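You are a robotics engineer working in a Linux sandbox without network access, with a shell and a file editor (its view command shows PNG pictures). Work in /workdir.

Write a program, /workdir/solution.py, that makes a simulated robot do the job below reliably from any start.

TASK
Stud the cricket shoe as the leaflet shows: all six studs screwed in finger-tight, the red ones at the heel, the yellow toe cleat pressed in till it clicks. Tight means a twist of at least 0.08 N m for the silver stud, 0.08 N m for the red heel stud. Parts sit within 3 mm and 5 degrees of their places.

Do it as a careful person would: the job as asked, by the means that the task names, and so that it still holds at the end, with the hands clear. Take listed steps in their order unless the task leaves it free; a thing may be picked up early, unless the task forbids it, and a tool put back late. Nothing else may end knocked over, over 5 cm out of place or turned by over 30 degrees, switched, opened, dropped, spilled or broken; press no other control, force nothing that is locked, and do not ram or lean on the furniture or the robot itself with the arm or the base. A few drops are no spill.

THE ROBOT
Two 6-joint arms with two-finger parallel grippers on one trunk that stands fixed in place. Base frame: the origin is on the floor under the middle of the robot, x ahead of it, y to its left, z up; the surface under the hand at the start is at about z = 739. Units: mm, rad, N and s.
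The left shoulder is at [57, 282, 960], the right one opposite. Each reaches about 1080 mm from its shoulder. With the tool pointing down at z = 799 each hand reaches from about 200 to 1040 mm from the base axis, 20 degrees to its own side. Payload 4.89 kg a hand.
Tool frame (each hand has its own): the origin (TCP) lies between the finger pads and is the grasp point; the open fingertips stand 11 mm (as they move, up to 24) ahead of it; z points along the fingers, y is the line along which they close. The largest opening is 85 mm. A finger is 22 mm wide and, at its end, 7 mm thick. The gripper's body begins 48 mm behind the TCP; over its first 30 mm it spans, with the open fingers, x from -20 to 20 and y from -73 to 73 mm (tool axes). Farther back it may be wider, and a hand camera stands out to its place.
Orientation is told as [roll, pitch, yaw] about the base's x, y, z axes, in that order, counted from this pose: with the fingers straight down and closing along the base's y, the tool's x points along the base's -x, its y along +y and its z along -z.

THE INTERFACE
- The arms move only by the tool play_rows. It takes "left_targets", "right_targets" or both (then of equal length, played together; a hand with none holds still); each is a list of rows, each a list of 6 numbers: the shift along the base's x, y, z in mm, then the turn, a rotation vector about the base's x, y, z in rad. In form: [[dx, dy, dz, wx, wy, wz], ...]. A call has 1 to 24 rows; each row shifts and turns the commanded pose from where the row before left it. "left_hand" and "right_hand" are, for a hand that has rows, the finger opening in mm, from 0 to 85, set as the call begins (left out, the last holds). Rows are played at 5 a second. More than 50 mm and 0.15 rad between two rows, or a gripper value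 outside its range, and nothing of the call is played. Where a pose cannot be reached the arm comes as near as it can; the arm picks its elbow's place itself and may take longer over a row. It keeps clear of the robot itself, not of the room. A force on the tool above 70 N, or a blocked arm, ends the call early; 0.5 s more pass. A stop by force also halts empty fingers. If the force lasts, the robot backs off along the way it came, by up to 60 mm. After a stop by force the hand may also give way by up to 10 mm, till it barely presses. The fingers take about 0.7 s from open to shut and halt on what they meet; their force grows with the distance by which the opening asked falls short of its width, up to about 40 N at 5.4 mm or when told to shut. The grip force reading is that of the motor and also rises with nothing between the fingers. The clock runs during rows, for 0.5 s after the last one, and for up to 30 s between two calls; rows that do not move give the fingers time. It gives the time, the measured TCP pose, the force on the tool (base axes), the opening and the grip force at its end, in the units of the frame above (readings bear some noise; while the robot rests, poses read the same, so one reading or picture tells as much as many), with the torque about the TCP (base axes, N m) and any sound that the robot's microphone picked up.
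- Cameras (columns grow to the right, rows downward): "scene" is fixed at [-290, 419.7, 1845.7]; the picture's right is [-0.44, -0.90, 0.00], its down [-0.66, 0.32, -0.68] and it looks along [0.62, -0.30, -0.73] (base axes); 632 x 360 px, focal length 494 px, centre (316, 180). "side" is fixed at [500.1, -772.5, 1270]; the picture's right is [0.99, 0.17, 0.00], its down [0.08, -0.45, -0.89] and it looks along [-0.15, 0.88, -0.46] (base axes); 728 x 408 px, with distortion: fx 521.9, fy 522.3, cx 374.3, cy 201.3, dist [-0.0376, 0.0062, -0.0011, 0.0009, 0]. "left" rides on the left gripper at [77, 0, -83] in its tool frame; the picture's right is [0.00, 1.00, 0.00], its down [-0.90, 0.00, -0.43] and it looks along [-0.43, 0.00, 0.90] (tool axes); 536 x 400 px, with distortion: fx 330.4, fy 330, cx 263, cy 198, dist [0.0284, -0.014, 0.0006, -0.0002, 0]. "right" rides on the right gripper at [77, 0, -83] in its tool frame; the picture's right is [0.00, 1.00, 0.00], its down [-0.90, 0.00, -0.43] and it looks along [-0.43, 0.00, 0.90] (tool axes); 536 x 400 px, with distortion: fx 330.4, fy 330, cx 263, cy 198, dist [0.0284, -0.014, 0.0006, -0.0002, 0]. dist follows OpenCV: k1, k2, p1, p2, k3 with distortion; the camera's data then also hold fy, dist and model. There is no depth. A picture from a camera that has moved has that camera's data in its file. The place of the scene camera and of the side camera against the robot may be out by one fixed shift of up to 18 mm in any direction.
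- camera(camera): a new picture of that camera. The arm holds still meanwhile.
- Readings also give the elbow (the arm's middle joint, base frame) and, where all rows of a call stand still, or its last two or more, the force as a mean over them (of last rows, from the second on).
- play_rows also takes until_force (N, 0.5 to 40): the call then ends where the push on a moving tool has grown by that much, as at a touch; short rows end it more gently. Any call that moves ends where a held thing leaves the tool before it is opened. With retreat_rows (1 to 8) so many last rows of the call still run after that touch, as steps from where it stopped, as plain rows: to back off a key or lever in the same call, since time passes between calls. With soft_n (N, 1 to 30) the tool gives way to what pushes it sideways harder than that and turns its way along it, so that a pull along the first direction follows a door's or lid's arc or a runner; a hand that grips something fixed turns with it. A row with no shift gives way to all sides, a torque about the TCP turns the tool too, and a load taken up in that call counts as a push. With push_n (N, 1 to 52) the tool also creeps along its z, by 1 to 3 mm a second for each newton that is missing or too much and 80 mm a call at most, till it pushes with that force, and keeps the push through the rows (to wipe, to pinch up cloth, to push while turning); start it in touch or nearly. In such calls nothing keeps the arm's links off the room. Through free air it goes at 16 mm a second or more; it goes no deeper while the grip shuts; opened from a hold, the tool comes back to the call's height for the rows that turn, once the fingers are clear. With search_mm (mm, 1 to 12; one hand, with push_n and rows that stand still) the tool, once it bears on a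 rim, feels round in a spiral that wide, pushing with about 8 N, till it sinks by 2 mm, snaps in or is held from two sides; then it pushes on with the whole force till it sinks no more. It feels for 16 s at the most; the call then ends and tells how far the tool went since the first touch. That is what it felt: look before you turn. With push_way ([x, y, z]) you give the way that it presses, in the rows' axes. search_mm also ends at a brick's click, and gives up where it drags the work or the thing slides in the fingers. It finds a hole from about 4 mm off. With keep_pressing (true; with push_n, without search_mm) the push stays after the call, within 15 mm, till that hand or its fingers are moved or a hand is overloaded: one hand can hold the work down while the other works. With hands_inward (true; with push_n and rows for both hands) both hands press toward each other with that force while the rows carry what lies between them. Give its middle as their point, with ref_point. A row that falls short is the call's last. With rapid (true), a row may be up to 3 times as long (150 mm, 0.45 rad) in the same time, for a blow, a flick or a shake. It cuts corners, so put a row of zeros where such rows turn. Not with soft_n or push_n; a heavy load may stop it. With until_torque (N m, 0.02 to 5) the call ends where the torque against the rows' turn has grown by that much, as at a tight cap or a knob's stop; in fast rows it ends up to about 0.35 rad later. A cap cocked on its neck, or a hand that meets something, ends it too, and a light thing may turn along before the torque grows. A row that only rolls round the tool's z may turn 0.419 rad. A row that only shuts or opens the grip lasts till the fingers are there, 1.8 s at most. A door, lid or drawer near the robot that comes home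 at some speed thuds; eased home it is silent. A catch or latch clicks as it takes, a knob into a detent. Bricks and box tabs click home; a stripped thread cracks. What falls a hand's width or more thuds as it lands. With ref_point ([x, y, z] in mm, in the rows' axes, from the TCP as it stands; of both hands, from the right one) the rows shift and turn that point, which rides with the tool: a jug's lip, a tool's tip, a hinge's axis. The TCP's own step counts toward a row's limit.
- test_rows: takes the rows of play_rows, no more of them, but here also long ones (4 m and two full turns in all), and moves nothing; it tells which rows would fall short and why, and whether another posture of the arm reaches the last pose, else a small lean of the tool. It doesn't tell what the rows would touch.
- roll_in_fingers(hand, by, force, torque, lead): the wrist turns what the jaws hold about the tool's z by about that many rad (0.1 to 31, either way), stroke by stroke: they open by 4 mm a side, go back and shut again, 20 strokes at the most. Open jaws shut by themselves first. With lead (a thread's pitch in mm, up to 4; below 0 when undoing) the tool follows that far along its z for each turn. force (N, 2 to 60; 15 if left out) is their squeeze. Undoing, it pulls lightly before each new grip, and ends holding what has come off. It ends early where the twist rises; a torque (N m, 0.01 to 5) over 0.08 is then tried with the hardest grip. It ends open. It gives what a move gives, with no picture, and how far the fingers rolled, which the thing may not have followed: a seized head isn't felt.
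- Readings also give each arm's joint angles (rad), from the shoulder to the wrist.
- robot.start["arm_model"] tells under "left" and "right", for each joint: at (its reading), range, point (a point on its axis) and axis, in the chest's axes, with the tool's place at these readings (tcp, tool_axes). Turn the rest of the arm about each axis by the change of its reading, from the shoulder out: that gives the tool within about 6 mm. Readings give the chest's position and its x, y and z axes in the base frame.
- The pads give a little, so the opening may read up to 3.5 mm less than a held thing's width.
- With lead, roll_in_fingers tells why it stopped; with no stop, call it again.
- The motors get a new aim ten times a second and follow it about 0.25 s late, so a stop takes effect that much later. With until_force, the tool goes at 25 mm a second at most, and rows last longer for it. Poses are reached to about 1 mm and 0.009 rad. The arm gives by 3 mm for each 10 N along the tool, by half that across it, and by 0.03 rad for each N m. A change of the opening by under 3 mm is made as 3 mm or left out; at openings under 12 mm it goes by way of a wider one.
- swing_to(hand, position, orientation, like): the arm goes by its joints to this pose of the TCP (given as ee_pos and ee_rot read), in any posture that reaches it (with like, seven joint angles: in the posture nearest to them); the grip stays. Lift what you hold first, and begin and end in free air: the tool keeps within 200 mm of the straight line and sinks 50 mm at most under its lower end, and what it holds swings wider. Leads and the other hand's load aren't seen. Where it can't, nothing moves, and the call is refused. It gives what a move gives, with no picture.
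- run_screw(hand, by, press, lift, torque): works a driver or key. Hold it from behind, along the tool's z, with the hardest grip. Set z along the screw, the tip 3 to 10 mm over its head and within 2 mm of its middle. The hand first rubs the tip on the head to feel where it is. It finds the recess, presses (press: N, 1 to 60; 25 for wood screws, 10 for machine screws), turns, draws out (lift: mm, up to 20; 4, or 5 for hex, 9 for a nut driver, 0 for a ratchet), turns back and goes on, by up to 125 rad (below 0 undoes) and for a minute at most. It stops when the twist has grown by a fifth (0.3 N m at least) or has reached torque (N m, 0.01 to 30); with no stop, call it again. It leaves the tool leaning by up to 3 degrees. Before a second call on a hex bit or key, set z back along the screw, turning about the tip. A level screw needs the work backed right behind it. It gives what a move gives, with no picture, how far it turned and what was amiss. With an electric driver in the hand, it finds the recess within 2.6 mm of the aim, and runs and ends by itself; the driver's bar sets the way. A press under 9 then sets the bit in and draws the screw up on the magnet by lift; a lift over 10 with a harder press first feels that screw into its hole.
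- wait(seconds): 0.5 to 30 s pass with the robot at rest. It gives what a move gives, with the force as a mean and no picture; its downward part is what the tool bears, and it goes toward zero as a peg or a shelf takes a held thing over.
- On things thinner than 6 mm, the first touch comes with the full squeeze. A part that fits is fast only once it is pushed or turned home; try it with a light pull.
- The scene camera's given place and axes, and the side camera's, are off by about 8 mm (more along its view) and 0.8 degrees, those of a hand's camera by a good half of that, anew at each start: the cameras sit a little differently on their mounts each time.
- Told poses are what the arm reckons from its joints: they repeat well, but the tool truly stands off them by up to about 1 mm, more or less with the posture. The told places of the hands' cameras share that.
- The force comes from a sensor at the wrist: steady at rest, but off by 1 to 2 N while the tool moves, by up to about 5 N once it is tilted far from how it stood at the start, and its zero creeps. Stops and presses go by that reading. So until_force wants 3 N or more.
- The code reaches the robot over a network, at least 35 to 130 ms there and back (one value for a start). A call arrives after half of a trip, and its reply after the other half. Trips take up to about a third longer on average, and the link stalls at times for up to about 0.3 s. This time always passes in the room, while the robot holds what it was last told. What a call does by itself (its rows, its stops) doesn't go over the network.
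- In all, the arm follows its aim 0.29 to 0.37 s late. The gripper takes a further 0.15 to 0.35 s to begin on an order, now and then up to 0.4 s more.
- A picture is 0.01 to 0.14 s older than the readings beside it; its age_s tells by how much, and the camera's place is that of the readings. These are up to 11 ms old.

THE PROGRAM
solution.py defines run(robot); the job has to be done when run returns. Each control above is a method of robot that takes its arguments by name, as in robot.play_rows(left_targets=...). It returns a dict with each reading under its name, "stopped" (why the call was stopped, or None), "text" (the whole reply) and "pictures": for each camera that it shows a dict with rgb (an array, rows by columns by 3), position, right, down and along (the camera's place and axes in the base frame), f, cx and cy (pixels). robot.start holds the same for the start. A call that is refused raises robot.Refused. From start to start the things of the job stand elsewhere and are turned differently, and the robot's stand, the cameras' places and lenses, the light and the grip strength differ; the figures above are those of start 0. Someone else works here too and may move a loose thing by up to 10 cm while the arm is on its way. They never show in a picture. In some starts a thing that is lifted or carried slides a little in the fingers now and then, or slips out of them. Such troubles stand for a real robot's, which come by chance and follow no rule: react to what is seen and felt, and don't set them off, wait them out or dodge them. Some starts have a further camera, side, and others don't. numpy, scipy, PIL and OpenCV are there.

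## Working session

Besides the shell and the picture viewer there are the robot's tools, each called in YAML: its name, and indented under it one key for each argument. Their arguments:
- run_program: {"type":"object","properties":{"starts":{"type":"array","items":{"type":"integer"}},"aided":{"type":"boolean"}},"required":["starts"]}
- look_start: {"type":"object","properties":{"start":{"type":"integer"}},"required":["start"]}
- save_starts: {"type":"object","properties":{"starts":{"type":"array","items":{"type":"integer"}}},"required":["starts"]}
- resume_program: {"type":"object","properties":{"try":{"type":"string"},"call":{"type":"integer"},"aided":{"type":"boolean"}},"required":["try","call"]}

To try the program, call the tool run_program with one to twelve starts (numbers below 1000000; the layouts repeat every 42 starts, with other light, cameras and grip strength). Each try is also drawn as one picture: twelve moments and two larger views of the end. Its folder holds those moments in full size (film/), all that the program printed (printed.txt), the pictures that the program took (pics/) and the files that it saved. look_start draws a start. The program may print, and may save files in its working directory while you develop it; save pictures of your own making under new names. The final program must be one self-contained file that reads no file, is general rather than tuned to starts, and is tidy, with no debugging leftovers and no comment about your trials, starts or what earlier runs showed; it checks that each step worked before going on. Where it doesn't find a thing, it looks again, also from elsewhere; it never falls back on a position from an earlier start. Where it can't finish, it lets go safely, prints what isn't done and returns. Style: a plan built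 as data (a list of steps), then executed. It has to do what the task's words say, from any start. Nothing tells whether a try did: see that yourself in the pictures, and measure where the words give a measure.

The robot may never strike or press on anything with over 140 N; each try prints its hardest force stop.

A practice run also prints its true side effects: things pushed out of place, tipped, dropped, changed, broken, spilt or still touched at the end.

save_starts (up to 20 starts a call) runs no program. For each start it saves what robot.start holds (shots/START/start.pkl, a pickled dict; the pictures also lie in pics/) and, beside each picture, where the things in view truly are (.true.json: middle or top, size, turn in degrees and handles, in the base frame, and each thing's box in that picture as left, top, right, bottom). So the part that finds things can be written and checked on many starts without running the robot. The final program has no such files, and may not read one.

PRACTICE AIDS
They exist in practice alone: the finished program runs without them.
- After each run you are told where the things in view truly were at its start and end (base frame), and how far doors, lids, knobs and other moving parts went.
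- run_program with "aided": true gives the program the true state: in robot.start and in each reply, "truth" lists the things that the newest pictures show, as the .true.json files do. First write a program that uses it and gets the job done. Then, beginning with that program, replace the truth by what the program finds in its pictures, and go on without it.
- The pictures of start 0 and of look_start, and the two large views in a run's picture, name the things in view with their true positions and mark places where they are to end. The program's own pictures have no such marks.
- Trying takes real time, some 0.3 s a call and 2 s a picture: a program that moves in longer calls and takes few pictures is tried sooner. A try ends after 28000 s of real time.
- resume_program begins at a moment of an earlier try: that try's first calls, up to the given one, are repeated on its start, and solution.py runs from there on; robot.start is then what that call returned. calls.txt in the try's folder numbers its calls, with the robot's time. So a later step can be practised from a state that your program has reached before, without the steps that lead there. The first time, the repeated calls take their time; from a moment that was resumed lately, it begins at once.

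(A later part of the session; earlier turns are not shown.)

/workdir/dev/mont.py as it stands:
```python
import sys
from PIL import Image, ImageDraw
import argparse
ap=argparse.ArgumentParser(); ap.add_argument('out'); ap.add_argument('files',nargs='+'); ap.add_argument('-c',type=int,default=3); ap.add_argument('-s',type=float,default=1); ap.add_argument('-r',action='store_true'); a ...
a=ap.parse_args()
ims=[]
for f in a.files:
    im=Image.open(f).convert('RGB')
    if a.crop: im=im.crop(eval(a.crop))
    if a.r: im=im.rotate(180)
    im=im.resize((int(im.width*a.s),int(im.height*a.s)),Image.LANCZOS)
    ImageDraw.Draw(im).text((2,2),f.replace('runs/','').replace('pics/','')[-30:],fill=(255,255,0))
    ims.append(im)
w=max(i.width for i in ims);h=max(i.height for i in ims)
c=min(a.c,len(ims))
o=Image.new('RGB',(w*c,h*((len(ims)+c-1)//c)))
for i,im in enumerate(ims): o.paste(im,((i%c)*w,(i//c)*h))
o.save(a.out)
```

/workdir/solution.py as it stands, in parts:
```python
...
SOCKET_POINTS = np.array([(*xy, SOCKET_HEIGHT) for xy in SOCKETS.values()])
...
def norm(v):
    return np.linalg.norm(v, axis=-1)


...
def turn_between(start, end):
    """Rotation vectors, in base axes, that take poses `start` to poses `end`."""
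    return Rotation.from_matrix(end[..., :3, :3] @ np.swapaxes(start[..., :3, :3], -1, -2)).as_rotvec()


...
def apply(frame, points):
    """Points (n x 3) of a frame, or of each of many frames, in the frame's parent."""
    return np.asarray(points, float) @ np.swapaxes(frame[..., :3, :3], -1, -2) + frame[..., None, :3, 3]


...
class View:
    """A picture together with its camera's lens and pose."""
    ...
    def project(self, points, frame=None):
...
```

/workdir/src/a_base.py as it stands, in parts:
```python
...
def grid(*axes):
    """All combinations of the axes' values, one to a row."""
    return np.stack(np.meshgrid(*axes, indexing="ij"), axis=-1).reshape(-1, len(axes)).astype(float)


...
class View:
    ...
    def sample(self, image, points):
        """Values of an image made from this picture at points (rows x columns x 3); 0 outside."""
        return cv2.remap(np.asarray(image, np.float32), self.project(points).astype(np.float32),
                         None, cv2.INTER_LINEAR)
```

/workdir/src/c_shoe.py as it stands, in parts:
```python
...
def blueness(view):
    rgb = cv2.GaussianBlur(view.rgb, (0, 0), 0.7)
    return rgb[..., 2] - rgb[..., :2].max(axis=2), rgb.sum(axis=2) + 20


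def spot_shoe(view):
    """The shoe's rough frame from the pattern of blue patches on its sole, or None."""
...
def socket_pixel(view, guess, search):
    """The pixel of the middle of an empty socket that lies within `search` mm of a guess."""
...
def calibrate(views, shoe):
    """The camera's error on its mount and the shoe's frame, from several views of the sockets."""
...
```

```bash
cd /workdir && cat src/b_world.py
```

```text
# ---------------------------------------------------------------- what is in the way

class Field:
    """Distance to the filled cells of a grid."""

    def __init__(self, corner, step, filled):
        self.corner, self.step = np.asarray(corner, float), step
        self.table = (ndimage.distance_transform_edt(~filled) * step).astype(np.float32)

    def __call__(self, points):
        cells = np.rint((points - self.corner) / self.step).astype(int)
        inside = np.clip(cells, 0, np.array(self.table.shape) - 1)
        above = np.maximum(cells[..., 2] - inside[..., 2], 0) * self.step
        return self.table[inside[..., 0], inside[..., 1], inside[..., 2]] + above


def shoe_field():
    x, y, z = np.ogrid[-260:230:2.5, -160:160:2.5, 0:280:2.5]
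    along, half_width, underside = SHOE_SECTIONS.T
    filled = ((np.abs(y) <= np.interp(x, along, half_width, left=-1, right=-1))
              & (z >= np.interp(x, along, underside)) & (z <= SOCKET_HEIGHT - 4))
    return Field((-260, -160, 0), 2.5, filled)


class World:
    """What is known of the table and the things on it."""

    def __init__(self):
        self.shoe = None            # the shoe's frame
        self.shoe_field = shoe_field()
        self.clutter = None         # Field of the things that don't belong to the job
        self.blocks = []            # (frame, size)
        self.parts = []             # loose studs and cleats
        self.fitted = {}            # socket name: kind of part

    @property
    def table_z(self):
        return ROUGH_TABLE_Z + 15 if self.shoe is None else self.shoe[2, 3]

    def boxes(self):
        middle, size = STAND_PLATE
        return [(self.shoe @ pose((*middle, 0)), size)] + self.blocks

    def room(self, points, skip=None):
        """Distance from points to the things on the table, less a margin that suits each."""
        if self.clutter is None:
            return np.where(points[..., 0] > 180, points[..., 2] - self.table_z - TALLEST_THING, 1e3)
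        local = within(self.shoe, points)
        room = np.minimum(self.shoe_field(local) - 5, self.clutter(local) - 12)
        for frame, size in self.boxes():
            room = np.minimum(room, box_distance(frame, size, points) - 1)
        for part in self.parts:
            if part is not skip:
                room = np.minimum(room, norm(points - part.centre) - 13)
        return room

    def in_sight(self, eyes, target):
        """Whether the lines from the eyes to a target are free."""
        if self.shoe is None:
            return np.ones(len(eyes), bool)
        points = target + unit(eyes - target)[:, None] * np.arange(12, 260, 6.0)[:, None]
        local = within(self.shoe, points)
        room = self.shoe_field(local) - 12
        if self.clutter is not None:
            room = np.minimum(room, self.clutter(local) - 1)
        for frame, size in self.boxes():
            room = np.minimum(room, box_distance(frame, size, points) - 4)
        return np.all((room > 0) | (norm(points - target) > norm(eyes - target)[:, None]), axis=1)


# ---------------------------------------------------------------- moving an arm

ROW_SHIFT, ROW_TURN = 42.0, 0.14
TRAVEL_ROOM = 22.0
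STILL = [0.0] * 6


def lean_and_spin(tool):
    lean = swing(-UP, tool[:3, 2])
    rest = turn(lean).T @ tool[:3, :3] @ FINGERS_DOWN
    return lean, np.arctan2(rest[1, 0], rest[0, 0])


def leaning(lean, spin):
    return turn(lean) @ turn(np.multiply.outer(spin, UP)) @ FINGERS_DOWN


def rows_through(poses):
    poses = np.asarray(poses)
    return np.c_[np.diff(place_of(poses), axis=0), turn_between(poses[:-1], poses[1:])].tolist()


class Body:
    """The link to the robot, with its latest readings."""

    def __init__(self, robot):
        self.robot, self.readings = robot, robot.start

    def call(self, control, **arguments):
        try:
            reply = getattr(self.robot, control)(**arguments)
        except self.robot.Refused as refusal:
            raise Trouble(f"{control} was refused: {refusal}") from refusal
        if "left_ee_pos" in reply:
            self.readings = reply
        return reply

    def tool(self, side):
        axes = Rotation.from_euler("xyz", self.readings[f"{side}_ee_rot"]).as_matrix() @ FINGERS_DOWN
        return pose(self.readings[f"{side}_ee_pos"], axes)


class Arm:
    def __init__(self, body, world, side):
        self.body, self.world, self.side = body, world, side
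        self.mount_error = np.eye(4)    # where the camera truly sits, in its told frame
        self.shoe = None                # the shoe's frame as this arm reckons it
        self.random = np.random.default_rng(1)

    @property
    def tool(self):
        return self.body.tool(self.side)

    @property
    def opening(self):
        return self.reading("gripper_width")

    def reading(self, name):
        return np.asarray(self.body.readings[f"{self.side}_{name}"], float)

    # What can be reached.

    def reachable(self, tools):
        return solve_arm(self.side, tools)[2]

    def effort(self, tools, start=None):
        """Roughly how many seconds the way to each pose takes."""
        start = self.tool if start is None else start
        change = solve_arm(self.side, tools)[0] - solve_arm(self.side, start)[0]
        return 0.2 * np.maximum(np.abs(change).max(axis=-1) / ROW_TURN,
                                norm(place_of(tools) - place_of(start)) / ROW_SHIFT)

    def room(self, tools, opening, skip=None, fingertips=True):
        """The least room that hand and arm have at each pose; far below zero if out of reach."""
        result = np.full(len(tools), -1e3)
        _, links, reachable = solve_arm(self.side, tools)
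        shape = hand_shape(opening)
        shape = shape if fingertips else shape[shape[:, 3] > 0]
        centres = np.concatenate([apply(tools[reachable], shape[:, :3]), links[reachable, :6]], axis=1)
        radii = np.r_[shape[:, 3], LINK_RADII[:6]]
        room = self.world.room(centres, skip) - radii
        over_table = centres[..., 2] - self.world.table_z - radii
        room = np.minimum(room, np.where(radii > 0, over_table - 2, over_table * 30))
        bulky = radii > 20
        own = self.room_to_robot(centres[:, bulky], links[reachable]) - radii[bulky]
        result[reachable] = np.minimum(room.min(axis=1), own.min(axis=1))
        return result

    def room_to_robot(self, centres, links):
        """Distance from balls of the hand, followed by six of the arm, to the rest of the robot."""
        other = "left" if self.side == "right" else "right"
        idle = self.body.tool(other)
        balls = np.vstack([solve_arm(other, idle)[1], apply(idle, [(0, 0, -30), (0, 0, -120)])])
        room = (norm(centres[:, :, None] - balls) - np.r_[LINK_RADII, 80, 100] - 25).min(axis=2)
        for frame, size in TRUNK:
            room = np.minimum(room, box_distance(frame, size, centres) - 15)
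        to_links = norm(centres[:, :, None] - links[:, None]) - LINK_RADII
        room = np.minimum(room, to_links[:, :, 9] - 10)
        room[:, :-3] = np.minimum(room[:, :-3], to_links[:, :-3, 8] - 5)
        room[:, :-6] = np.minimum(room[:, :-6], to_links[:, :-6, 3:6].min(axis=2))
        return room

    # Finding a way.

    def leg(self, start, end, needed):
        """Row poses of a straight way between two poses, or None if it is blocked."""
        (lean0, spin0), (lean1, spin1) = lean_and_spin(start), lean_and_spin(end)
        short = wrap(spin1 - spin0)
        for spin in (short, short - np.copysign(2 * np.pi, short)):
            rows = int(np.ceil(max(norm(place_of(end) - place_of(start)) / ROW_SHIFT,
                                   np.hypot(norm(lean1 - lean0), spin) / ROW_TURN, 1)))
            while True:
                t = np.linspace(0, 1, 3 * rows + 1)
                poses = pose(place_of(start) + np.outer(t, place_of(end) - place_of(start)),
                             leaning(lean0 + np.outer(t, lean1 - lean0), spin0 + t * spin))
                if norm(turn_between(poses[:-3:3], poses[3::3])).max() <= ROW_TURN + 0.005:
                    break
                rows += 1
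            joints = solve_arm(self.side, poses)[0]
            if np.abs(np.diff(joints, axis=0)).max() < 0.3:
                inner = poses[1:-1]
                if np.all(self.room(inner, self.opening) >= needed(inner)):
                    return list(poses[3::3])
        return None

    def route(self, goal):
        """Row poses of a free way to the goal: the quickest one through scattered way points."""
        start = self.tool
        ends = np.array([start, goal])
        tight = self.room(ends, self.opening) - 1.5

        def needed(poses):
            away = norm(place_of(poses)[:, None] - place_of(ends))
            return np.minimum((np.maximum(tight, -20) + 0.12 * away).min(axis=1), TRAVEL_ROOM)

        direct = self.leg(start, goal, needed)
        if direct:
            return direct
        points = self.way_points(start, goal)
        nodes = np.concatenate([ends, points[self.room(points, self.opening) >= needed(points)][:70]])
        time = self.effort(nodes[:, None], nodes[None]) + 0.4
        time += norm(place_of(nodes)[:, None] - place_of(nodes)) / 400
        ways, queue = {0: []}, [(time[0, n] + time[n, 1], time[0, n], n, 0) for n in range(2, len(nodes))]
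        heapq.heapify(queue)
        while queue:
            _, spent, node, previous = heapq.heappop(queue)
            leg = None if node in ways else self.leg(nodes[previous], nodes[node], needed)
            if leg and node == 1:
                return ways[previous] + leg
            if leg:
                ways[node] = ways[previous] + leg + leg[-1:]
                for following in set(range(len(nodes))) - set(ways):
                    total = spent + time[node, following]
                    heapq.heappush(queue, (total + time[following, 1], total, following, node))
        raise Trouble(f"the {self.side} hand has no free way")

    def way_points(self, start, goal, count=240):
        (lean0, spin0), (lean1, spin1) = lean_and_spin(start), lean_and_spin(goal)
        random = self.random
        t = np.clip(random.uniform(-0.5, 1.5, (count, 1)), 0, 1)
        wild = random.uniform(0, 1, (count, 1)) ** 2
        places = place_of(start) + t * (place_of(goal) - place_of(start))
        places += np.outer(random.uniform(0, 280, count), UP)
        places += wild * random.uniform((-260, -160, 0), (120, 160, 100), (count, 3))
        leans = (lean0 + t * (lean1 - lean0)) * (1 - wild)
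        spins = np.where(t[:, 0] < 0.5, spin0, spin1) + wild[:, 0] * random.uniform(-1.5, 1.5, count)
        backed = [shifted(end, way * far) for end in (start, goal)
                  for way in (UP, -end[:3, 2]) for far in (50, 120, 200)]
        return np.concatenate([backed, pose(places, leaning(leans, spins))])

    # Moving.

    def play(self, rows, opening=None, **options):
        """Plays rows; gives the reason if they were stopped."""
        if opening is not None:
            options[f"{self.side}_hand"] = float(opening)
        for first in range(0, len(rows), 24):
            reply = self.body.call("play_rows", **{f"{self.side}_targets": rows[first:first + 24]}, **options)
            if reply["stopped"]:
                return reply["stopped"]
        return None

    def grip(self, opening):
        self.play([STILL], opening)
        return self.opening

    def travel(self, goal):
        stopped = self.play(rows_through([self.tool] + self.route(goal)) + [STILL])
        if stopped or norm(place_of(self.tool) - place_of(goal)) > 8:
            raise Trouble(f"the {self.side} hand did not get to its aim: {stopped}")

    def glide(self, goal, step=15.0, **options):
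        """A straight move in rows of the given length."""
        row = np.array(rows_through([self.tool, goal])[0])
        count = int(np.ceil(max(norm(row[:3]) / step, norm(row[3:]) / ROW_TURN, 1)))
        return self.play([(row / count).tolist()] * count + [STILL], **options)

    def look(self):
        view = View(self.body.call("camera", camera=self.side)["pictures"][self.side], self.opening)
        view.frame = view.told @ self.mount_error
        return view

    def park(self):
        rest = pose(np.array([390.0, -500.0, 1200.0]) * mirror(self.side), FINGERS_DOWN)
        if norm(place_of(self.tool) - place_of(rest)) > 10:
            self.travel(rest)

    def viewpoints(self, target, distances, steepest=0.9):
        """Free tool poses from which the camera sees the target, and the directions of view."""
        slant, bearing, roll, distance = grid(np.linspace(0.08, steepest, 5), np.arange(12) * np.pi / 6,
                                              np.arange(12) * np.pi / 6, distances).T
        axes = leaning(slant[:, None] * heading(bearing), roll)
        sight = axes[:, :, 2]
        cameras = pose(target - sight * distance[:, None], axes @ turn((-0.1, 0, 0)))
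        tools = cameras @ np.linalg.inv(CAMERA_MOUNT)
        good = (self.room(tools, self.opening) > 15) & self.world.in_sight(place_of(cameras), target)
        good &= np.all(np.abs(solve_arm(self.side, tools)[0][..., None] - JOINT_RANGE) > 0.15, axis=(1, 2))
        return tools[good], sight[good]
```

```bash
cd /workdir && cat src/c_shoe.py src/g_job.py dev/hooks.py dev/run1.py
```

```text
# ---------------------------------------------------------------- finding the shoe

def blueness(view):
    rgb = cv2.GaussianBlur(view.rgb, (0, 0), 0.7)
    return rgb[..., 2] - rgb[..., :2].max(axis=2), rgb.sum(axis=2) + 20


def spot_shoe(view):
    """The shoe's rough frame from the pattern of blue patches on its sole, or None."""
    blue, brightness = blueness(view)
    model = np.array([complex(*xy) for xy in (*SOCKETS.values(), SHANK_PATCH)])
    first, second = np.array([(a, b) for a, b in combinations(range(len(model)), 2)
                              if abs(model[a] - model[b]) > 80]).T
    best_score, best = 5.5, None
    for threshold in (0.03, 0.06, 0.1):
        mask = ndimage.binary_fill_holes(ndimage.binary_opening(blue > threshold * brightness))
        _, _, stats, middles = cv2.connectedComponentsWithStats(mask.astype(np.uint8))
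        largest = 1 + np.argsort(-stats[1:, cv2.CC_STAT_AREA])[:30]
        if len(largest) < 6:
            continue
        spots = view.on_level(middles[largest], ROUGH_TABLE_Z + SOCKET_HEIGHT - 4) @ (1, 1j, 0)
        for one, other in permutations(spots, 2):
            scales = (one - other) / (model[first] - model[second])
            for k in np.flatnonzero(np.abs(np.abs(scales) - 1) < 0.08):
                origin = one - scales[k] * model[first[k]]
                misses = np.abs((origin + scales[k] * model)[:, None] - spots).min(axis=1)
                score = np.exp(-(misses / 7) ** 2).sum()
                if score > best_score:
                    best_score = score
                    best = yawed((origin.real, origin.imag, ROUGH_TABLE_Z), np.angle(scales[k]))
    return best


def socket_pixel(view, guess, search):
    """The pixel of the middle of an empty socket that lies within `search` mm of a guess."""
    step = 0.25
    offsets = np.arange(-search - 10, search + 10 + step / 2, step)
    points = guess + grid(offsets, offsets, [0]).reshape(len(offsets), len(offsets), 3)
    blue = np.maximum(view.sample(blueness(view)[0], points), 0)
    radius = np.hypot(*np.ogrid[-40:41, -40:41]) * step
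    match = cv2.matchTemplate(blue, ((radius > 4.7) & (radius < 10.5)).astype(np.float32), cv2.TM_CCOEFF_NORMED)
    row, column = np.unravel_index(match.argmax(), match.shape)
    patch, points = (a[row:row + 81, column:column + 81] for a in (blue, points))
    rim = patch[(radius > 6.5) & (radius < 8)]
    if match.max() < 0.5 or np.percentile(rim, 2) < 0.45 * np.median(rim):
        return None
    weight = np.clip(0.75 - patch / np.median(rim), 0, 0.5) * (radius < 7)
    return view.project(np.tensordot(weight, points, 2) / weight.sum())


def calibrate(views, shoe):
    """The camera's error on its mount and the shoe's frame, from several views of the sockets."""
    def unpack(x):
        return pose(x[:3], turn(x[3:6])), shoe @ yawed(x[6:9], x[9])

    def misses(x):
        mount, frame = unpack(x)
        sockets = apply(frame, SOCKET_POINTS)
        return np.array([view.project(sockets[k], view.told @ mount) - pixel for view, k, pixel in seen])

    x = np.zeros(10)
    for search in (20, 3):
        mount, frame = unpack(x)
        for view in views:
            view.frame = view.told @ mount
        seen = [(view, k, socket_pixel(view, socket, search))
                for view in views for k, socket in enumerate(apply(frame, SOCKET_POINTS))]
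        seen = [sighting for sighting in seen if sighting[2] is not None]
        if len(seen) < 3 * len(views):
            raise Trouble("too few sockets are seen")
        x = least_squares(lambda x: np.r_[misses(x).ravel(), x[:3] * 0.05, x[3:6] * 40], x,
                          loss="soft_l1", f_scale=0.4, x_scale="jac").x
    if np.median(norm(misses(x))) > 0.8:
        raise Trouble("the views of the sockets do not agree")
    mount, frame = unpack(x)
    for view in views:
        view.frame = view.told @ mount
    return mount, frame


# ---------------------------------------------------------------- the job

class Job:
    def __init__(self, robot):
        self.body, self.world = Body(robot), World()
        self.arms = {side: Arm(self.body, self.world, side) for side in ("left", "right")}
        self.arm = self.arms["left"]
        self.overviews = []

    def use(self, arm):
        """Makes one arm the working one and gets the other out of its way."""
        for other in self.arms.values():
            if other is not arm:
                other.park()
        self.arm = arm
        return arm

    def find_shoe(self):
        """Looks for the shoe with a hand's camera, where other pictures hint at it and then all over."""
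        hints = [spot_shoe(View(picture)) for picture in self.body.robot.start["pictures"].values()]
        places = [place_of(hint)[:2] for hint in hints if hint is not None][:1]
        for x, y in places + list(product((620, 850, 450), (0, -250, 250))):
            for arm in self.arms.values():
                tools, sight = arm.viewpoints(np.array([x, y, ROUGH_TABLE_Z + SOCKET_HEIGHT]), (380, 460))
                if len(tools):
                    self.use(arm).travel(tools[np.argmin(arm.effort(tools) + 8 * sight[:, 2])])
                    self.world.shoe = spot_shoe(arm.look())
                    if self.world.shoe is not None:
                        return
        raise Trouble("the shoe is not to be seen")

    def calibrate_hand(self, side):
        """Views the sockets with the hand held in ways that differ as much as they can."""
        arm, world = self.use(self.arms[side]), self.world
        tools, sight = arm.viewpoints(place_of(world.shoe) + UP * SOCKET_HEIGHT, (280, 340, 420))
        if not len(tools):
            raise Trouble(f"the {side} hand cannot get a view of the shoe")
        distance = norm(place_of(tools @ CAMERA_MOUNT) - place_of(world.shoe) - UP * SOCKET_HEIGHT)
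        views, novelty = [], np.full((3, len(tools)), [[1.6], [0.7], [0.6]])
        for _ in range(4):
            best = np.argmax((1, 2, 1.5) @ novelty - 0.08 * arm.effort(tools) - 2.5 * sight[:, 2] - distance / 300)
            arm.travel(tools[best])
            views.append(arm.look())
            novelty = np.minimum(novelty, [norm(tools[:, :3, 1] - tools[best, :3, 1]),
                                           norm(tools[:, :3, 2] - tools[best, :3, 2]), norm(sight - sight[best])])
        arm.mount_error, arm.shoe = calibrate(views, world.shoe)
        world.shoe = arm.shoe
        self.overviews += views

    def view_table(self, side, spots):
        """Takes overviews of spots of the table, given in the shoe's frame."""
        arm = self.use(self.arms[side])
        for spot in apply(self.world.shoe, [(*xy, 10) for xy in spots]):
            tools, sight = arm.viewpoints(spot, (420, 460, 520))
            if len(tools):
                across = np.abs(tools[:, :3, 1] @ self.world.shoe[:3, 0])
                cost = 0.1 * arm.effort(tools) + 6 * sight[:, 2] - across + norm(place_of(tools) - spot) / 200
                arm.travel(tools[np.argmin(cost)])
                self.overviews.append(arm.look())


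# ---- development only
import pickle, time, sys
LOG = {"views": [], "notes": []}
def say(*a):
    with np.printoptions(precision=2, suppress=True, linewidth=200):
        with open("trace.txt", "a") as f: print(*a, file=f)
_call = Body.call
def _logged(self, control, **k):
    r = _call(self, control, **k)
    self.n = getattr(self, "n", 0) + 1
    if "truth" in r: self.truth = r["truth"]
    if control == "camera":
        LOG["views"].append(dict(n=self.n, side=k["camera"], picture=r["pictures"][k["camera"]], truth=r.get("truth"),
                                 readings={a: b for a, b in self.readings.items() if a not in ("pictures", "truth", "text")}))
        say(self.n, "camera", k["camera"], "view", len(LOG["views"]) - 1)
    elif "left_ee_pos" in r:
        h = k.get("hand") or ("left" if "left_targets" in k else "right")
        extra = [l for l in r["text"].split("\n") if not l.startswith(("left_", "right_", "chest", "t:", "right joints", "left joints"))]
        f, names = sys._getframe(1), []
        while f and len(names) < 4: names.append(f.f_code.co_name); f = f.f_back
        say(self.n, r["t"], h[0], "<".join(names[1:]), len(k.get(h + "_targets", [])), r[h + "_ee_pos"], r[h + "_ee_rot"], "F", r[h + "_force"], "Tz", r[h + "_torque"][2], "w", r[h + "_gripper_width"], r[h + "_gripper_force"], *[e[:90] for e in extra])
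    return r
Body.call = _logged
def dump(job):
    LOG["cal"] = {s: (a.mount_error, a.shoe) for s, a in job.arms.items()}
    LOG["truth0"] = job.body.robot.start.get("truth")
    pickle.dump(LOG, open("log.pkl", "wb"))
def run(robot):
    job=Job(robot)
    try:
        job.find_shoe(); say(job.world.shoe[:3,3])
        job.calibrate_hand('left'); job.view_table('left',[(0,-160),(-240,-130)])
        job.calibrate_hand('right'); job.view_table('right',[(230,-90),(40,-160)])
        for a in job.arms.values(): print(np.round(a.shoe[:3,3],2),round(np.arctan2(a.shoe[1,0],a.shoe[0,0]),4),np.round(a.mount_error[:3,3],1),np.round(turn_between(np.eye(4),a.mount_error)*1000,1))
    finally: dump(job)
```

View /workdir/start0/pics/000_side.png

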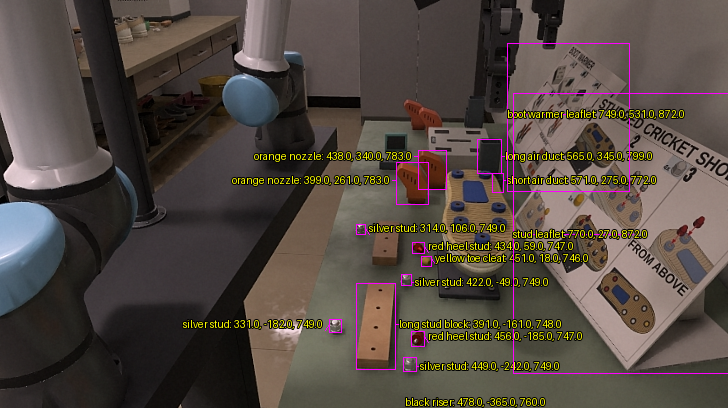

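run_program:
  starts: [0,25,13,17]
  aided: true

```text
start 0: the program crashed; ended at 24 s after 12 calls; force stops 0; side effects: none; picture: runs/008_start0/film.png
truly, at the start (base frame, mm): silver stud middle [314.0, 106.0, 749.0], turned 20.0 degrees; silver stud middle [422.0, -49.0, 749.0], turned -107.0 degrees; silver stud middle [331.0, -182.0, 749.0], turned -40.0 degrees; silver stud middle [449.0, -242.0, 749.0], turned 22.0 degrees; red heel stud middle [434.0, 59.0, 747.0], turned -39.0 degrees; red heel stud middle [456.0, -185.0, 747.0], turned 73.0 degrees; yellow toe cleat middle [451.0, 18.0, 746.0], turned -40.0 degrees; long air duct middle [565.0, 345.0, 799.0], turned -82.0 degrees; short air duct middle [571.0, 275.0, 772.0], turned -82.0 degrees; orange nozzle middle [438.0, 340.0, 783.0], turned -87.0 degrees; boot warmer leaflet middle [749.0, 531.0, 872.0], turned -85.0 degrees; stud leaflet middle [770.0, 27.0, 872.0], turned -72.0 degrees; orange nozzle middle [399.0, 261.0, 783.0], turned -87.0 degrees; long stud block middle [391.0, -161.0, 748.0], turned -85.0 degrees; black riser middle [478.0, -365.0, 760.0], turned -81.0 degrees; dark side brush middle [601.0, -390.0, 755.0], turned -85.0 degrees
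truly, at the end (base frame, mm): silver stud middle [314.0, 106.0, 749.0], turned 20.0 degrees; silver stud middle [422.0, -49.0, 749.0], turned -107.0 degrees; silver stud middle [331.0, -182.0, 749.0], turned -40.0 degrees; silver stud middle [449.0, -242.0, 749.0], turned 22.0 degrees; red heel stud middle [434.0, 59.0, 747.0], turned -39.0 degrees; red heel stud middle [456.0, -185.0, 747.0], turned 73.0 degrees; yellow toe cleat middle [451.0, 18.0, 746.0], turned -40.0 degrees; stud leaflet middle [770.0, 27.0, 872.0], turned -72.0 degrees; short air duct middle [571.0, 275.0, 772.0], turned -82.0 degrees; long air duct middle [565.0, 345.0, 799.0], turned -82.0 degrees; short stud block middle [372.0, 68.0, 748.0], turned -85.0 degrees; orange nozzle middle [399.0, 261.0, 783.0], turned -87.0 degrees; flat tread brush middle [410.0, -511.0, 759.0], turned -87.0 degrees
solution.py:558: RuntimeWarning: invalid value encountered in divide
  weight = np.clip(0.75 - patch / np.median(rim), 0, 0.5) * (radius < 7)
Traceback (most recent call last):
  File "solution.py", line 684, in run
    job.calibrate_hand('left'); job.view_table('left',[(0,-160),(-240,-130)])
    ~~~~~~~~~~~~~~~~~~^^^^^^^^
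  File "solution.py", line 637, in calibrate_hand
    arm.mount_error, arm.shoe = calibrate(views, world.shoe)
                                ~~~~~~~~~^^^^^^^^^^^^^^^^^^^
  File "solution.py", line 582, in calibrate
    x = least_squares(lambda x: np.r_[misses(x).ravel(), x[:3] * 0.05, x[3:6] * 40], x,
        ~~~~~~~~~~~~~^^^^^^^^^^^^^^^^^^^^^^^^^^^^^^^^^^^^^^^^^^^^^^^^^^^^^^^^^^^^^^^^^^
ValueError: Residuals are not finite in the initial point.

start 25: the program crashed; ended at 25 s after 12 calls; force stops 0; side effects: none; picture: runs/008_start25/film.png
truly, at the start (base frame, mm): silver stud middle [810.0, 147.0, 754.0], turned 21.0 degrees; silver stud middle [836.0, -114.0, 754.0], turned -156.0 degrees; silver stud middle [960.0, -84.0, 754.0], turned 166.0 degrees; silver stud middle [929.0, -208.0, 754.0], turned -86.0 degrees; red heel stud middle [738.0, -3.0, 752.0], turned -133.0 degrees; red heel stud middle [978.0, -137.0, 752.0], turned -173.0 degrees; yellow toe cleat middle [863.0, 60.0, 752.0], turned 103.0 degrees; orange nozzle middle [656.0, 247.0, 789.0], turned -52.0 degrees; orange nozzle middle [642.0, 333.0, 789.0], turned -52.0 degrees; filter hood middle [504.0, 354.0, 755.0], turned -50.0 degrees
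truly, at the end (base frame, mm): silver stud middle [810.0, 147.0, 754.0], turned 21.0 degrees; silver stud middle [836.0, -114.0, 754.0], turned -156.0 degrees; silver stud middle [960.0, -84.0, 754.0], turned 166.0 degrees; silver stud middle [929.0, -208.0, 754.0], turned -86.0 degrees; red heel stud middle [738.0, -3.0, 752.0], turned -133.0 degrees; red heel stud middle [978.0, -137.0, 752.0], turned -173.0 degrees; yellow toe cleat middle [863.0, 60.0, 752.0], turned 103.0 degrees; short stud block middle [744.0, 74.0, 754.0], turned -69.0 degrees; long stud block middle [893.0, -104.0, 754.0], turned -50.0 degrees; stud leaflet middle [1169.0, 175.0, 877.0], turned -32.0 degrees; orange nozzle middle [656.0, 247.0, 789.0], turned -52.0 degrees; short air duct middle [788.0, 357.0, 778.0], turned -47.0 degrees
solution.py:558: RuntimeWarning: invalid value encountered in divide
  weight = np.clip(0.75 - patch / np.median(rim), 0, 0.5) * (radius < 7)
Traceback (most recent call last):
  File "solution.py", line 684, in run
    job.calibrate_hand('left'); job.view_table('left',[(0,-160),(-240,-130)])
    ~~~~~~~~~~~~~~~~~~^^^^^^^^
  File "solution.py", line 637, in calibrate_hand
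    arm.mount_error, arm.shoe = calibrate(views, world.shoe)
                                ~~~~~~~~~^^^^^^^^^^^^^^^^^^^
  File "solution.py", line 582, in calibrate
    x = least_squares(lambda x: np.r_[misses(x).ravel(), x[:3] * 0.05, x[3:6] * 40], x,
        ~~~~~~~~~~~~~^^^^^^^^^^^^^^^^^^^^^^^^^^^^^^^^^^^^^^^^^^^^^^^^^^^^^^^^^^^^^^^^^^
ValueError: Residuals are not finite in the initial point.

start 13: the program crashed; ended at 28 s after 12 calls; force stops 0; side effects: none; picture: runs/008_start13/film.png
truly, at the start (base frame, mm): silver stud middle [401.0, 214.0, 743.0], turned 164.0 degrees; silver stud middle [472.0, -27.0, 743.0], turned 49.0 degrees; silver stud middle [358.0, -77.0, 743.0], turned -11.0 degrees; silver stud middle [308.0, -117.0, 743.0], turned 1.0 degrees; red heel stud middle [347.0, 101.0, 741.0], turned -18.0 degrees; red heel stud middle [571.0, -187.0, 744.0], turned 12.0 degrees; yellow toe cleat middle [387.0, -32.0, 741.0], turned -140.0 degrees; orange nozzle middle [468.0, 300.0, 777.0], turned -96.0 degrees; stud leaflet middle [740.0, -73.0, 866.0], turned -97.0 degrees; orange nozzle middle [518.0, 372.0, 777.0], turned -96.0 degrees; long stud block middle [524.0, -179.0, 742.0], turned -115.0 degrees; long air duct middle [644.0, 358.0, 794.0], turned -91.0 degrees; short air duct middle [639.0, 288.0, 766.0], turned -91.0 degrees; black riser middle [452.0, -330.0, 755.0], turned -90.0 degrees; dark side brush middle [569.0, -373.0, 749.0], turned -94.0 degrees; short stud block middle [414.0, 41.0, 742.0], turned -88.0 degrees
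truly, at the end (base frame, mm): silver stud middle [401.0, 214.0, 743.0], turned 164.0 degrees; silver stud middle [472.0, -27.0, 743.0], turned 49.0 degrees; silver stud middle [358.0, -77.0, 743.0], turned -11.0 degrees; silver stud middle [308.0, -117.0, 743.0], turned 1.0 degrees; red heel stud middle [347.0, 101.0, 741.0], turned -18.0 degrees; red heel stud middle [571.0, -187.0, 744.0], turned 12.0 degrees; yellow toe cleat middle [387.0, -32.0, 741.0], turned -140.0 degrees; stud leaflet middle [740.0, -73.0, 866.0], turned -97.0 degrees; long stud block middle [524.0, -179.0, 742.0], turned -115.0 degrees; short stud block middle [414.0, 41.0, 742.0], turned -88.0 degrees; black riser middle [452.0, -330.0, 755.0], turned -90.0 degrees; flat tread brush middle [362.0, -465.0, 753.0], turned -96.0 degrees
solution.py:558: RuntimeWarning: invalid value encountered in divide
  weight = np.clip(0.75 - patch / np.median(rim), 0, 0.5) * (radius < 7)
Traceback (most recent call last):
  File "solution.py", line 684, in run
    job.calibrate_hand('left'); job.view_table('left',[(0,-160),(-240,-130)])
    ~~~~~~~~~~~~~~~~~~^^^^^^^^
  File "solution.py", line 637, in calibrate_hand
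    arm.mount_error, arm.shoe = calibrate(views, world.shoe)
                                ~~~~~~~~~^^^^^^^^^^^^^^^^^^^
  File "solution.py", line 582, in calibrate
    x = least_squares(lambda x: np.r_[misses(x).ravel(), x[:3] * 0.05, x[3:6] * 40], x,
        ~~~~~~~~~~~~~^^^^^^^^^^^^^^^^^^^^^^^^^^^^^^^^^^^^^^^^^^^^^^^^^^^^^^^^^^^^^^^^^^
ValueError: Residuals are not finite in the initial point.

start 17: the program crashed; ended at 27 s after 13 calls; force stops 0; side effects: none; picture: runs/008_start17/film.png
truly, at the start (base frame, mm): silver stud middle [805.0, 123.0, 754.0], turned -50.0 degrees; silver stud middle [808.0, -54.0, 754.0], turned 173.0 degrees; silver stud middle [775.0, -114.0, 754.0], turned 24.0 degrees; silver stud middle [653.0, -248.0, 754.0], turned 37.0 degrees; red heel stud middle [680.0, 81.0, 752.0], turned 88.0 degrees; red heel stud middle [760.0, -165.0, 752.0], turned 58.0 degrees; yellow toe cleat middle [763.0, 62.0, 751.0], turned 103.0 degrees; orange nozzle middle [790.0, 291.0, 788.0], turned -96.0 degrees; orange clamp knob middle [684.0, -344.0, 752.0], turned -94.0 degrees
truly, at the end (base frame, mm): silver stud middle [805.0, 123.0, 754.0], turned -50.0 degrees; silver stud middle [808.0, -54.0, 754.0], turned 173.0 degrees; silver stud middle [775.0, -114.0, 754.0], turned 24.0 degrees; silver stud middle [653.0, -248.0, 754.0], turned 37.0 degrees; red heel stud middle [680.0, 81.0, 752.0], turned 88.0 degrees; red heel stud middle [760.0, -165.0, 752.0], turned 58.0 degrees; yellow toe cleat middle [763.0, 62.0, 751.0], turned 103.0 degrees; long stud block middle [719.0, -126.0, 753.0], turned -94.0 degrees; short stud block middle [740.0, 141.0, 753.0], turned -95.0 degrees; stud leaflet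 middle [1087.0, -59.0, 877.0], turned -85.0 degrees; orange nozzle middle [790.0, 291.0, 788.0], turned -96.0 degrees; black riser middle [774.0, -340.0, 765.0], turned -90.0 degrees
solution.py:558: RuntimeWarning: invalid value encountered in divide
  weight = np.clip(0.75 - patch / np.median(rim), 0, 0.5) * (radius < 7)
Traceback (most recent call last):
  File "solution.py", line 684, in run
    job.calibrate_hand('left'); job.view_table('left',[(0,-160),(-240,-130)])
    ~~~~~~~~~~~~~~~~~~^^^^^^^^
  File "solution.py", line 637, in calibrate_hand
    arm.mount_error, arm.shoe = calibrate(views, world.shoe)
                                ~~~~~~~~~^^^^^^^^^^^^^^^^^^^
  File "solution.py", line 582, in calibrate
    x = least_squares(lambda x: np.r_[misses(x).ravel(), x[:3] * 0.05, x[3:6] * 40], x,
        ~~~~~~~~~~~~~^^^^^^^^^^^^^^^^^^^^^^^^^^^^^^^^^^^^^^^^^^^^^^^^^^^^^^^^^^^^^^^^^^
ValueError: Residuals are not finite in the initial point.
```

```bash
cd /workdir; cat runs/008_start0/trace.txt; ls runs/008_start0 runs/008_start0/pics; mkdir -p /tmp/v; python dev/mont.py a runs/008_start0/pics/*left*.png runs/008_start25/pics/*left*.png -c 4 -s 0.7; ls /tmp/v
```

```text
1 3.2 r travel<park<use 10 [389.7, -500.1, 1199.8] [0.002, 0.0, 0.0] F [0.4, 0.9, -0.5] Tz 0.03 w 85.3 0.2
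2 5.8 l travel<find_shoe<run 9 [569.2, -17.8, 1185.1] [-0.073, 0.38, 0.499] F [0.1, -0.6, -0.3] Tz -0.04 w 85.3 0.1
3 camera left view 0
[522.61 -58.42 739.  ]
4 7.7 l travel<calibrate_hand<run 4 [548.8, -43.8, 1090.4] [0.002, 0.272, 0.522] F [0.3, -0.5, -0.2] Tz -0.05 w 85.3 0.1
5 camera left view 1
6 12.0 l travel<calibrate_hand<run 17 [440.9, -102.5, 1066.2] [0.513, 0.3, -1.403] F [0.5, 0.7, 1.6] Tz -0.02 w 85.3 0.0
7 camera left view 2
8 17.8 l travel<calibrate_hand<run 24 [443.1, 53.4, 1078.7] [-0.47, 0.555, 1.445] F [0.4, 0.4, 0.6] Tz -0.04 w 85.3 0.1
9 20.2 l travel<calibrate_hand<run 8 [461.5, 47.7, 1046.7] [0.002, 0.833, 2.093] F [0.5, 0.6, 1.0] Tz -0.07 w 85.3 0.1
10 camera left view 3
11 23.4 l travel<calibrate_hand<run 11 [649.5, 58.2, 1079.1] [0.724, 0.593, 1.915] F [0.7, -1.2, -0.4] Tz -0.13 w 85.3 0.1
12 camera left view 4
runs/008_start0:
calls.txt
film
film.png
log.pkl
pics
printed.txt
solution.py
trace.txt

runs/008_start0/pics:
000_left.json
000_left.png
000_right.json
000_right.png
000_scene.json
000_scene.png
000_side.json
000_side.png
004_left.json
004_left.png
006_left.json
006_left.png
009_left.json
009_left.png
013_left.json
013_left.png
016_left.json
016_left.png
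a.png
b.png
scenes0.png
scenes1.pngTraceback (most recent call last):
    format = EXTENSION[ext]
             ~~~~~~~~~^^^^^
KeyError: ''

The above exception was the direct cause of the following exception:

Traceback (most recent call last):
  File "/workdir/dev/mont.py", line 18, in <module>
    o.save(a.out)
    ~~~~~~^^^^^^^
ValueError: unknown file extension: 
```

```bash
cd /workdir && python dev/mont.py /tmp/v/a.png runs/008_start0/pics/00[4-9]*left*.png runs/008_start0/pics/01*left*.png  runs/008_start25/pics/00[4-9]*left*.png runs/008_start25/pics/01*left*.png -c 5 -s 0.6
```

```text
(no output)
```

View /tmp/v/a.png

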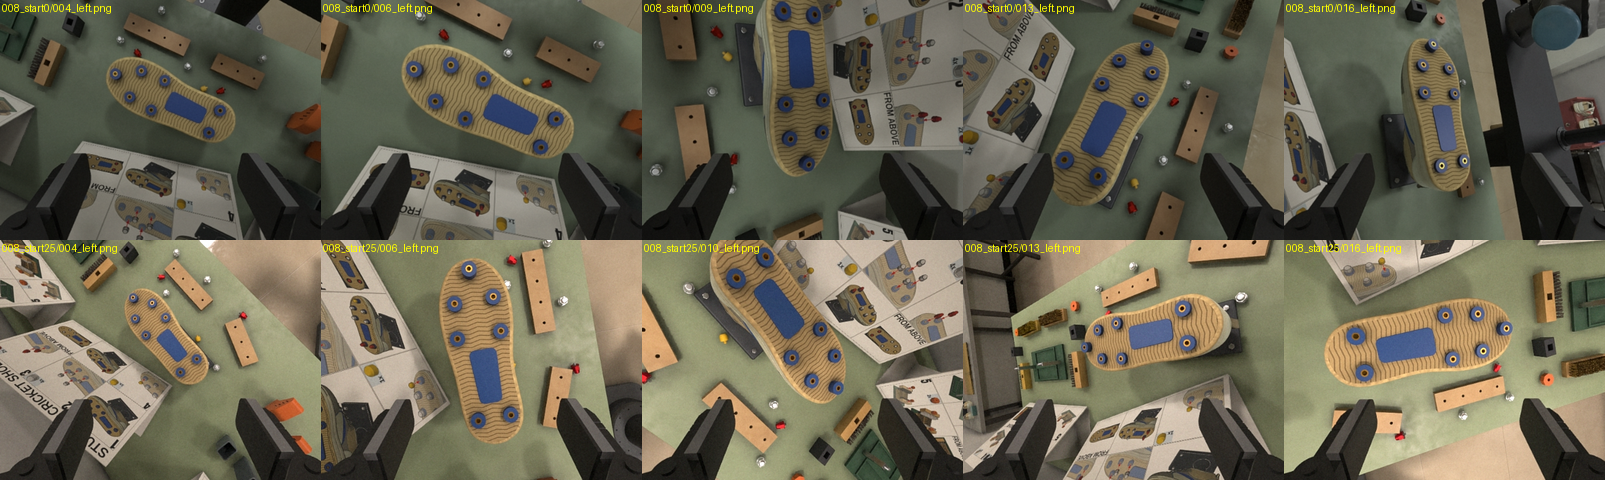

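```bash
cd /workdir && python - <<'E'
import re
s=open('src/c_shoe.py').read()
s=s.replace("if match.max() < 0.5 or np.percentile(rim, 2) < 0.45 * np.median(rim):","if match.max() < 0.5 or np.percentile(rim, 2) < max(0.45 * np.median(rim), 2):")
s=s.replace("""    weight = np.clip(0.75 - patch / np.median(rim), 0, 0.5) * (radius < 7)
    return view.project(np.tensordot(weight, points, 2) / weight.sum())""","""    weight = np.clip(0.75 - patch / np.median(rim), 0, 0.5) * (radius < 7)
    return view.project(np.tensordot(weight, points, 2) / weight.sum()) if weight.sum() > 100 else None""")
open('src/c_shoe.py','w').write(s)
E
cat > dev/build.sh <<'E'
#!/bin/sh
# usage: build.sh [dev run file]
cd /workdir
cat src/[a-y]_*.py > dev/core.py
if [ -n "$1" ]; then cat dev/core.py dev/hooks.py "$@" > solution.py; else cat dev/core.py src/z_run.py > solution.py; fi
E
chmod +x dev/build.sh; dev/build.sh dev/run1.py
cat > dev/t_cal.py <<'E'
import sys,pickle,time; sys.path.insert(0,'dev')
from core import *
np.set_printoptions(precision=2,suppress=True)
for d in sys.argv[1:]:
    L=pickle.load(open(d+'/log.pkl','rb'))
    V=[View(v['picture']) for v in L['views']]
    t=time.time(); shoe=spot_shoe(V[0]); t1=time.time()
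    m,f=calibrate(V[1:5],shoe)
    print(d,f[:3,3],m[:3,3],turn_between(np.eye(4),m)*1000,t1-t,time.time()-t1)
    for v in V[:5]:
        v.frame=v.told@m
        r=[]
        for s in apply(f,SOCKET_POINTS):
            p=socket_pixel(v,s,3); r.append(np.nan if p is None else norm(p-v.project(s)))
        print('  ',np.array(r))
E
python dev/t_cal.py runs/008_*
```

```text
runs/008_start0 [528.59 -59.48 736.81] [-3.86  3.8   7.66] [ 0.53  0.5  -3.48] 0.03919792175292969 0.8622646331787109
   [0.55 0.54 0.55 0.5  0.39 0.4   nan]
   [0.1  0.07 0.05 0.08 0.08 0.11 0.1 ]
   [0.06 0.15 0.05 0.08 0.12 0.1  0.12]
   [0.03 0.11 0.06 0.11 0.12 0.34 0.13]
   [nan nan nan nan nan nan nan]
runs/008_start13 [547.45 -35.97 733.92] [ 2.79  5.48 -7.7 ] [4.56 6.82 2.87] 0.03994870185852051 0.8715846538543701
   [0.17 0.27  nan 0.17 0.23 0.19  nan]
   [0.22 0.41 0.14 0.22 0.06 0.15  nan]
   [0.21 0.44 0.12 0.3   nan  nan 0.26]
   [ nan 0.31  nan 0.16 0.12 0.23  nan]
   [0.29 0.2  0.19 0.08 0.06 0.17 0.23]
runs/008_start17 [868.82 -45.59 744.57] [-0.54  1.6   7.44] [-3.68  1.08  1.85] 0.038085222244262695 0.804020881652832
   [0.22 0.26 0.26 0.25 0.14 0.07 0.36]
   [0.11 0.1  0.08 0.04 0.15 0.22 0.09]
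   [0.11 0.08 0.05 0.08  nan 0.14 0.09]
   [0.16 0.08 0.03 0.03 0.25 0.06 0.16]
   [0.13 0.03 0.05 0.13 0.13 0.13 0.01]
runs/008_start25 [946.24  58.7  745.02] [-3.73 -1.12  2.09] [-3.15  1.71  4.37] 0.040285348892211914 0.8159403800964355
   [ nan 0.61  nan  nan 0.64 0.59  nan]
   [0.11 0.14 0.09 0.05 0.11 0.05  nan]
   [0.1  0.12 0.1  0.14 0.15 0.09 0.09]
   [ nan  nan  nan  nan 0.11 0.07  nan]
   [0.06 0.15  nan  nan 0.15 0.1   nan]
```

```bash
cd /workdir && python dev/mont.py /tmp/v/a.png runs/008_start0/pics/016_left.png  runs/008_start13/pics/00[4-9]*left*.png runs/008_start13/pics/01*left*.png -c 3 -s 1
```

```text
(no output)
```

View /tmp/v/a.png

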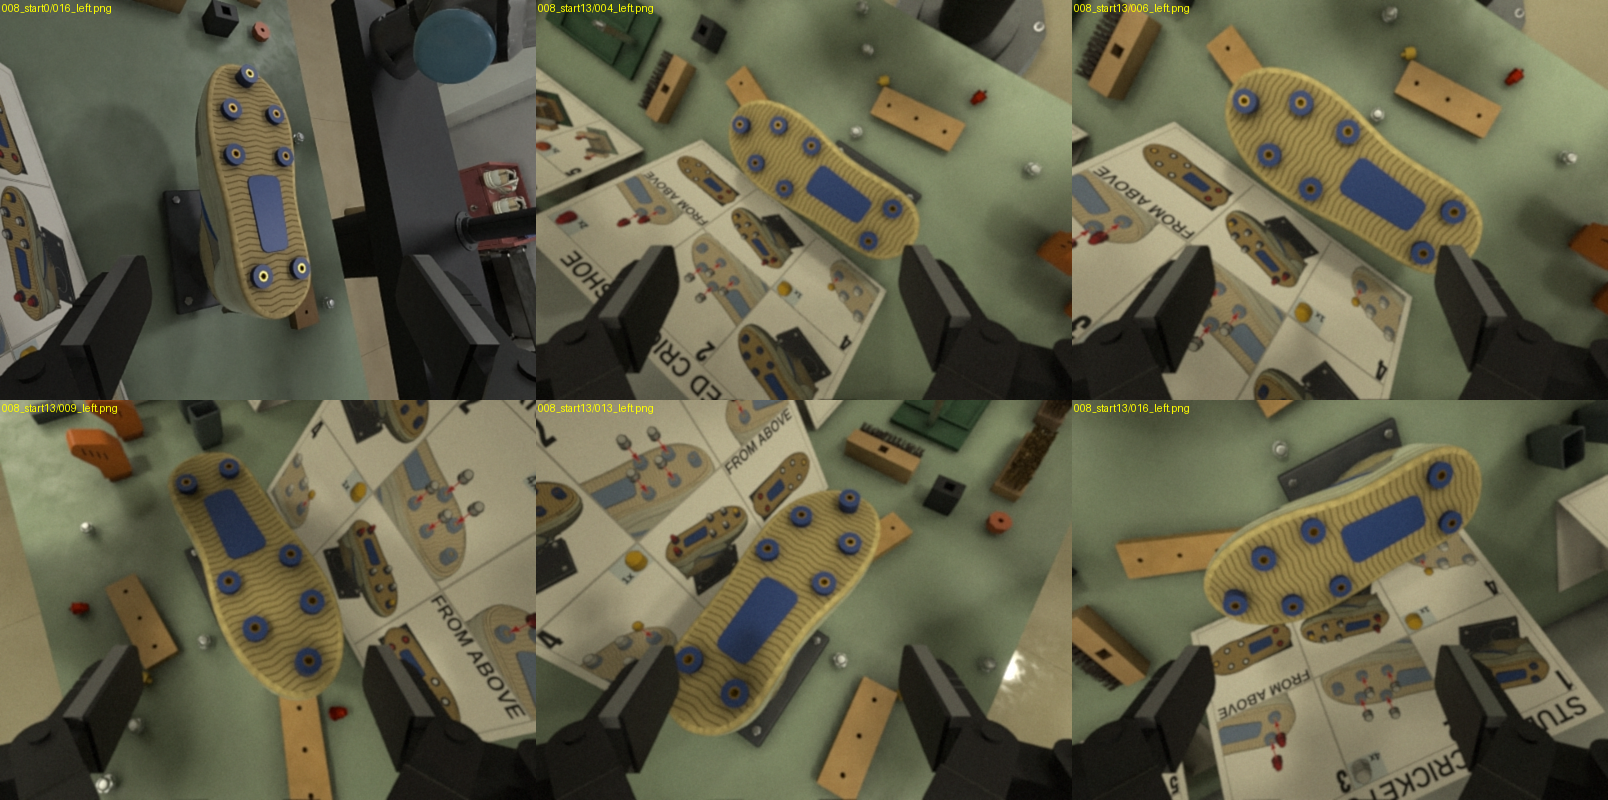

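```bash
cd /workdir && cat > dev/t_cal2.py <<'E'
import sys,pickle,time; sys.path.insert(0,'dev')
from core import *
np.set_printoptions(precision=2,suppress=True)
rows=[]
for d in sys.argv[1:]:
    L=pickle.load(open(d+'/log.pkl','rb'))
    V=[View(v['picture']) for v in L['views']]
    shoe=spot_shoe(V[0])
    m,f=calibrate(V[1:5],shoe)
    for v in V[1:5]:
        r=[]
        for s in apply(f,SOCKET_POINTS):
            o=np.arange(-14,14.1,0.25); p=s+grid(o,o,[0]).reshape(len(o),len(o),3)
            im=v.sample(v.rgb,p); b=v.sample(blueness(v)[0],p)
            b=np.repeat(np.clip(b*3+60,0,255)[...,None],3,2)
            for q in (im,b): q[56,54:59]=(0,255,0); q[54:59,56]=(0,255,0)
            r+= [im,b]
        rows.append(np.hstack(r))
cv2.imwrite('/tmp/v/a.png',np.vstack(rows)[...,::-1].clip(0,255).astype(np.uint8))
E
python dev/t_cal2.py runs/008_start0 runs/008_start13
```

```text
(no output)
```

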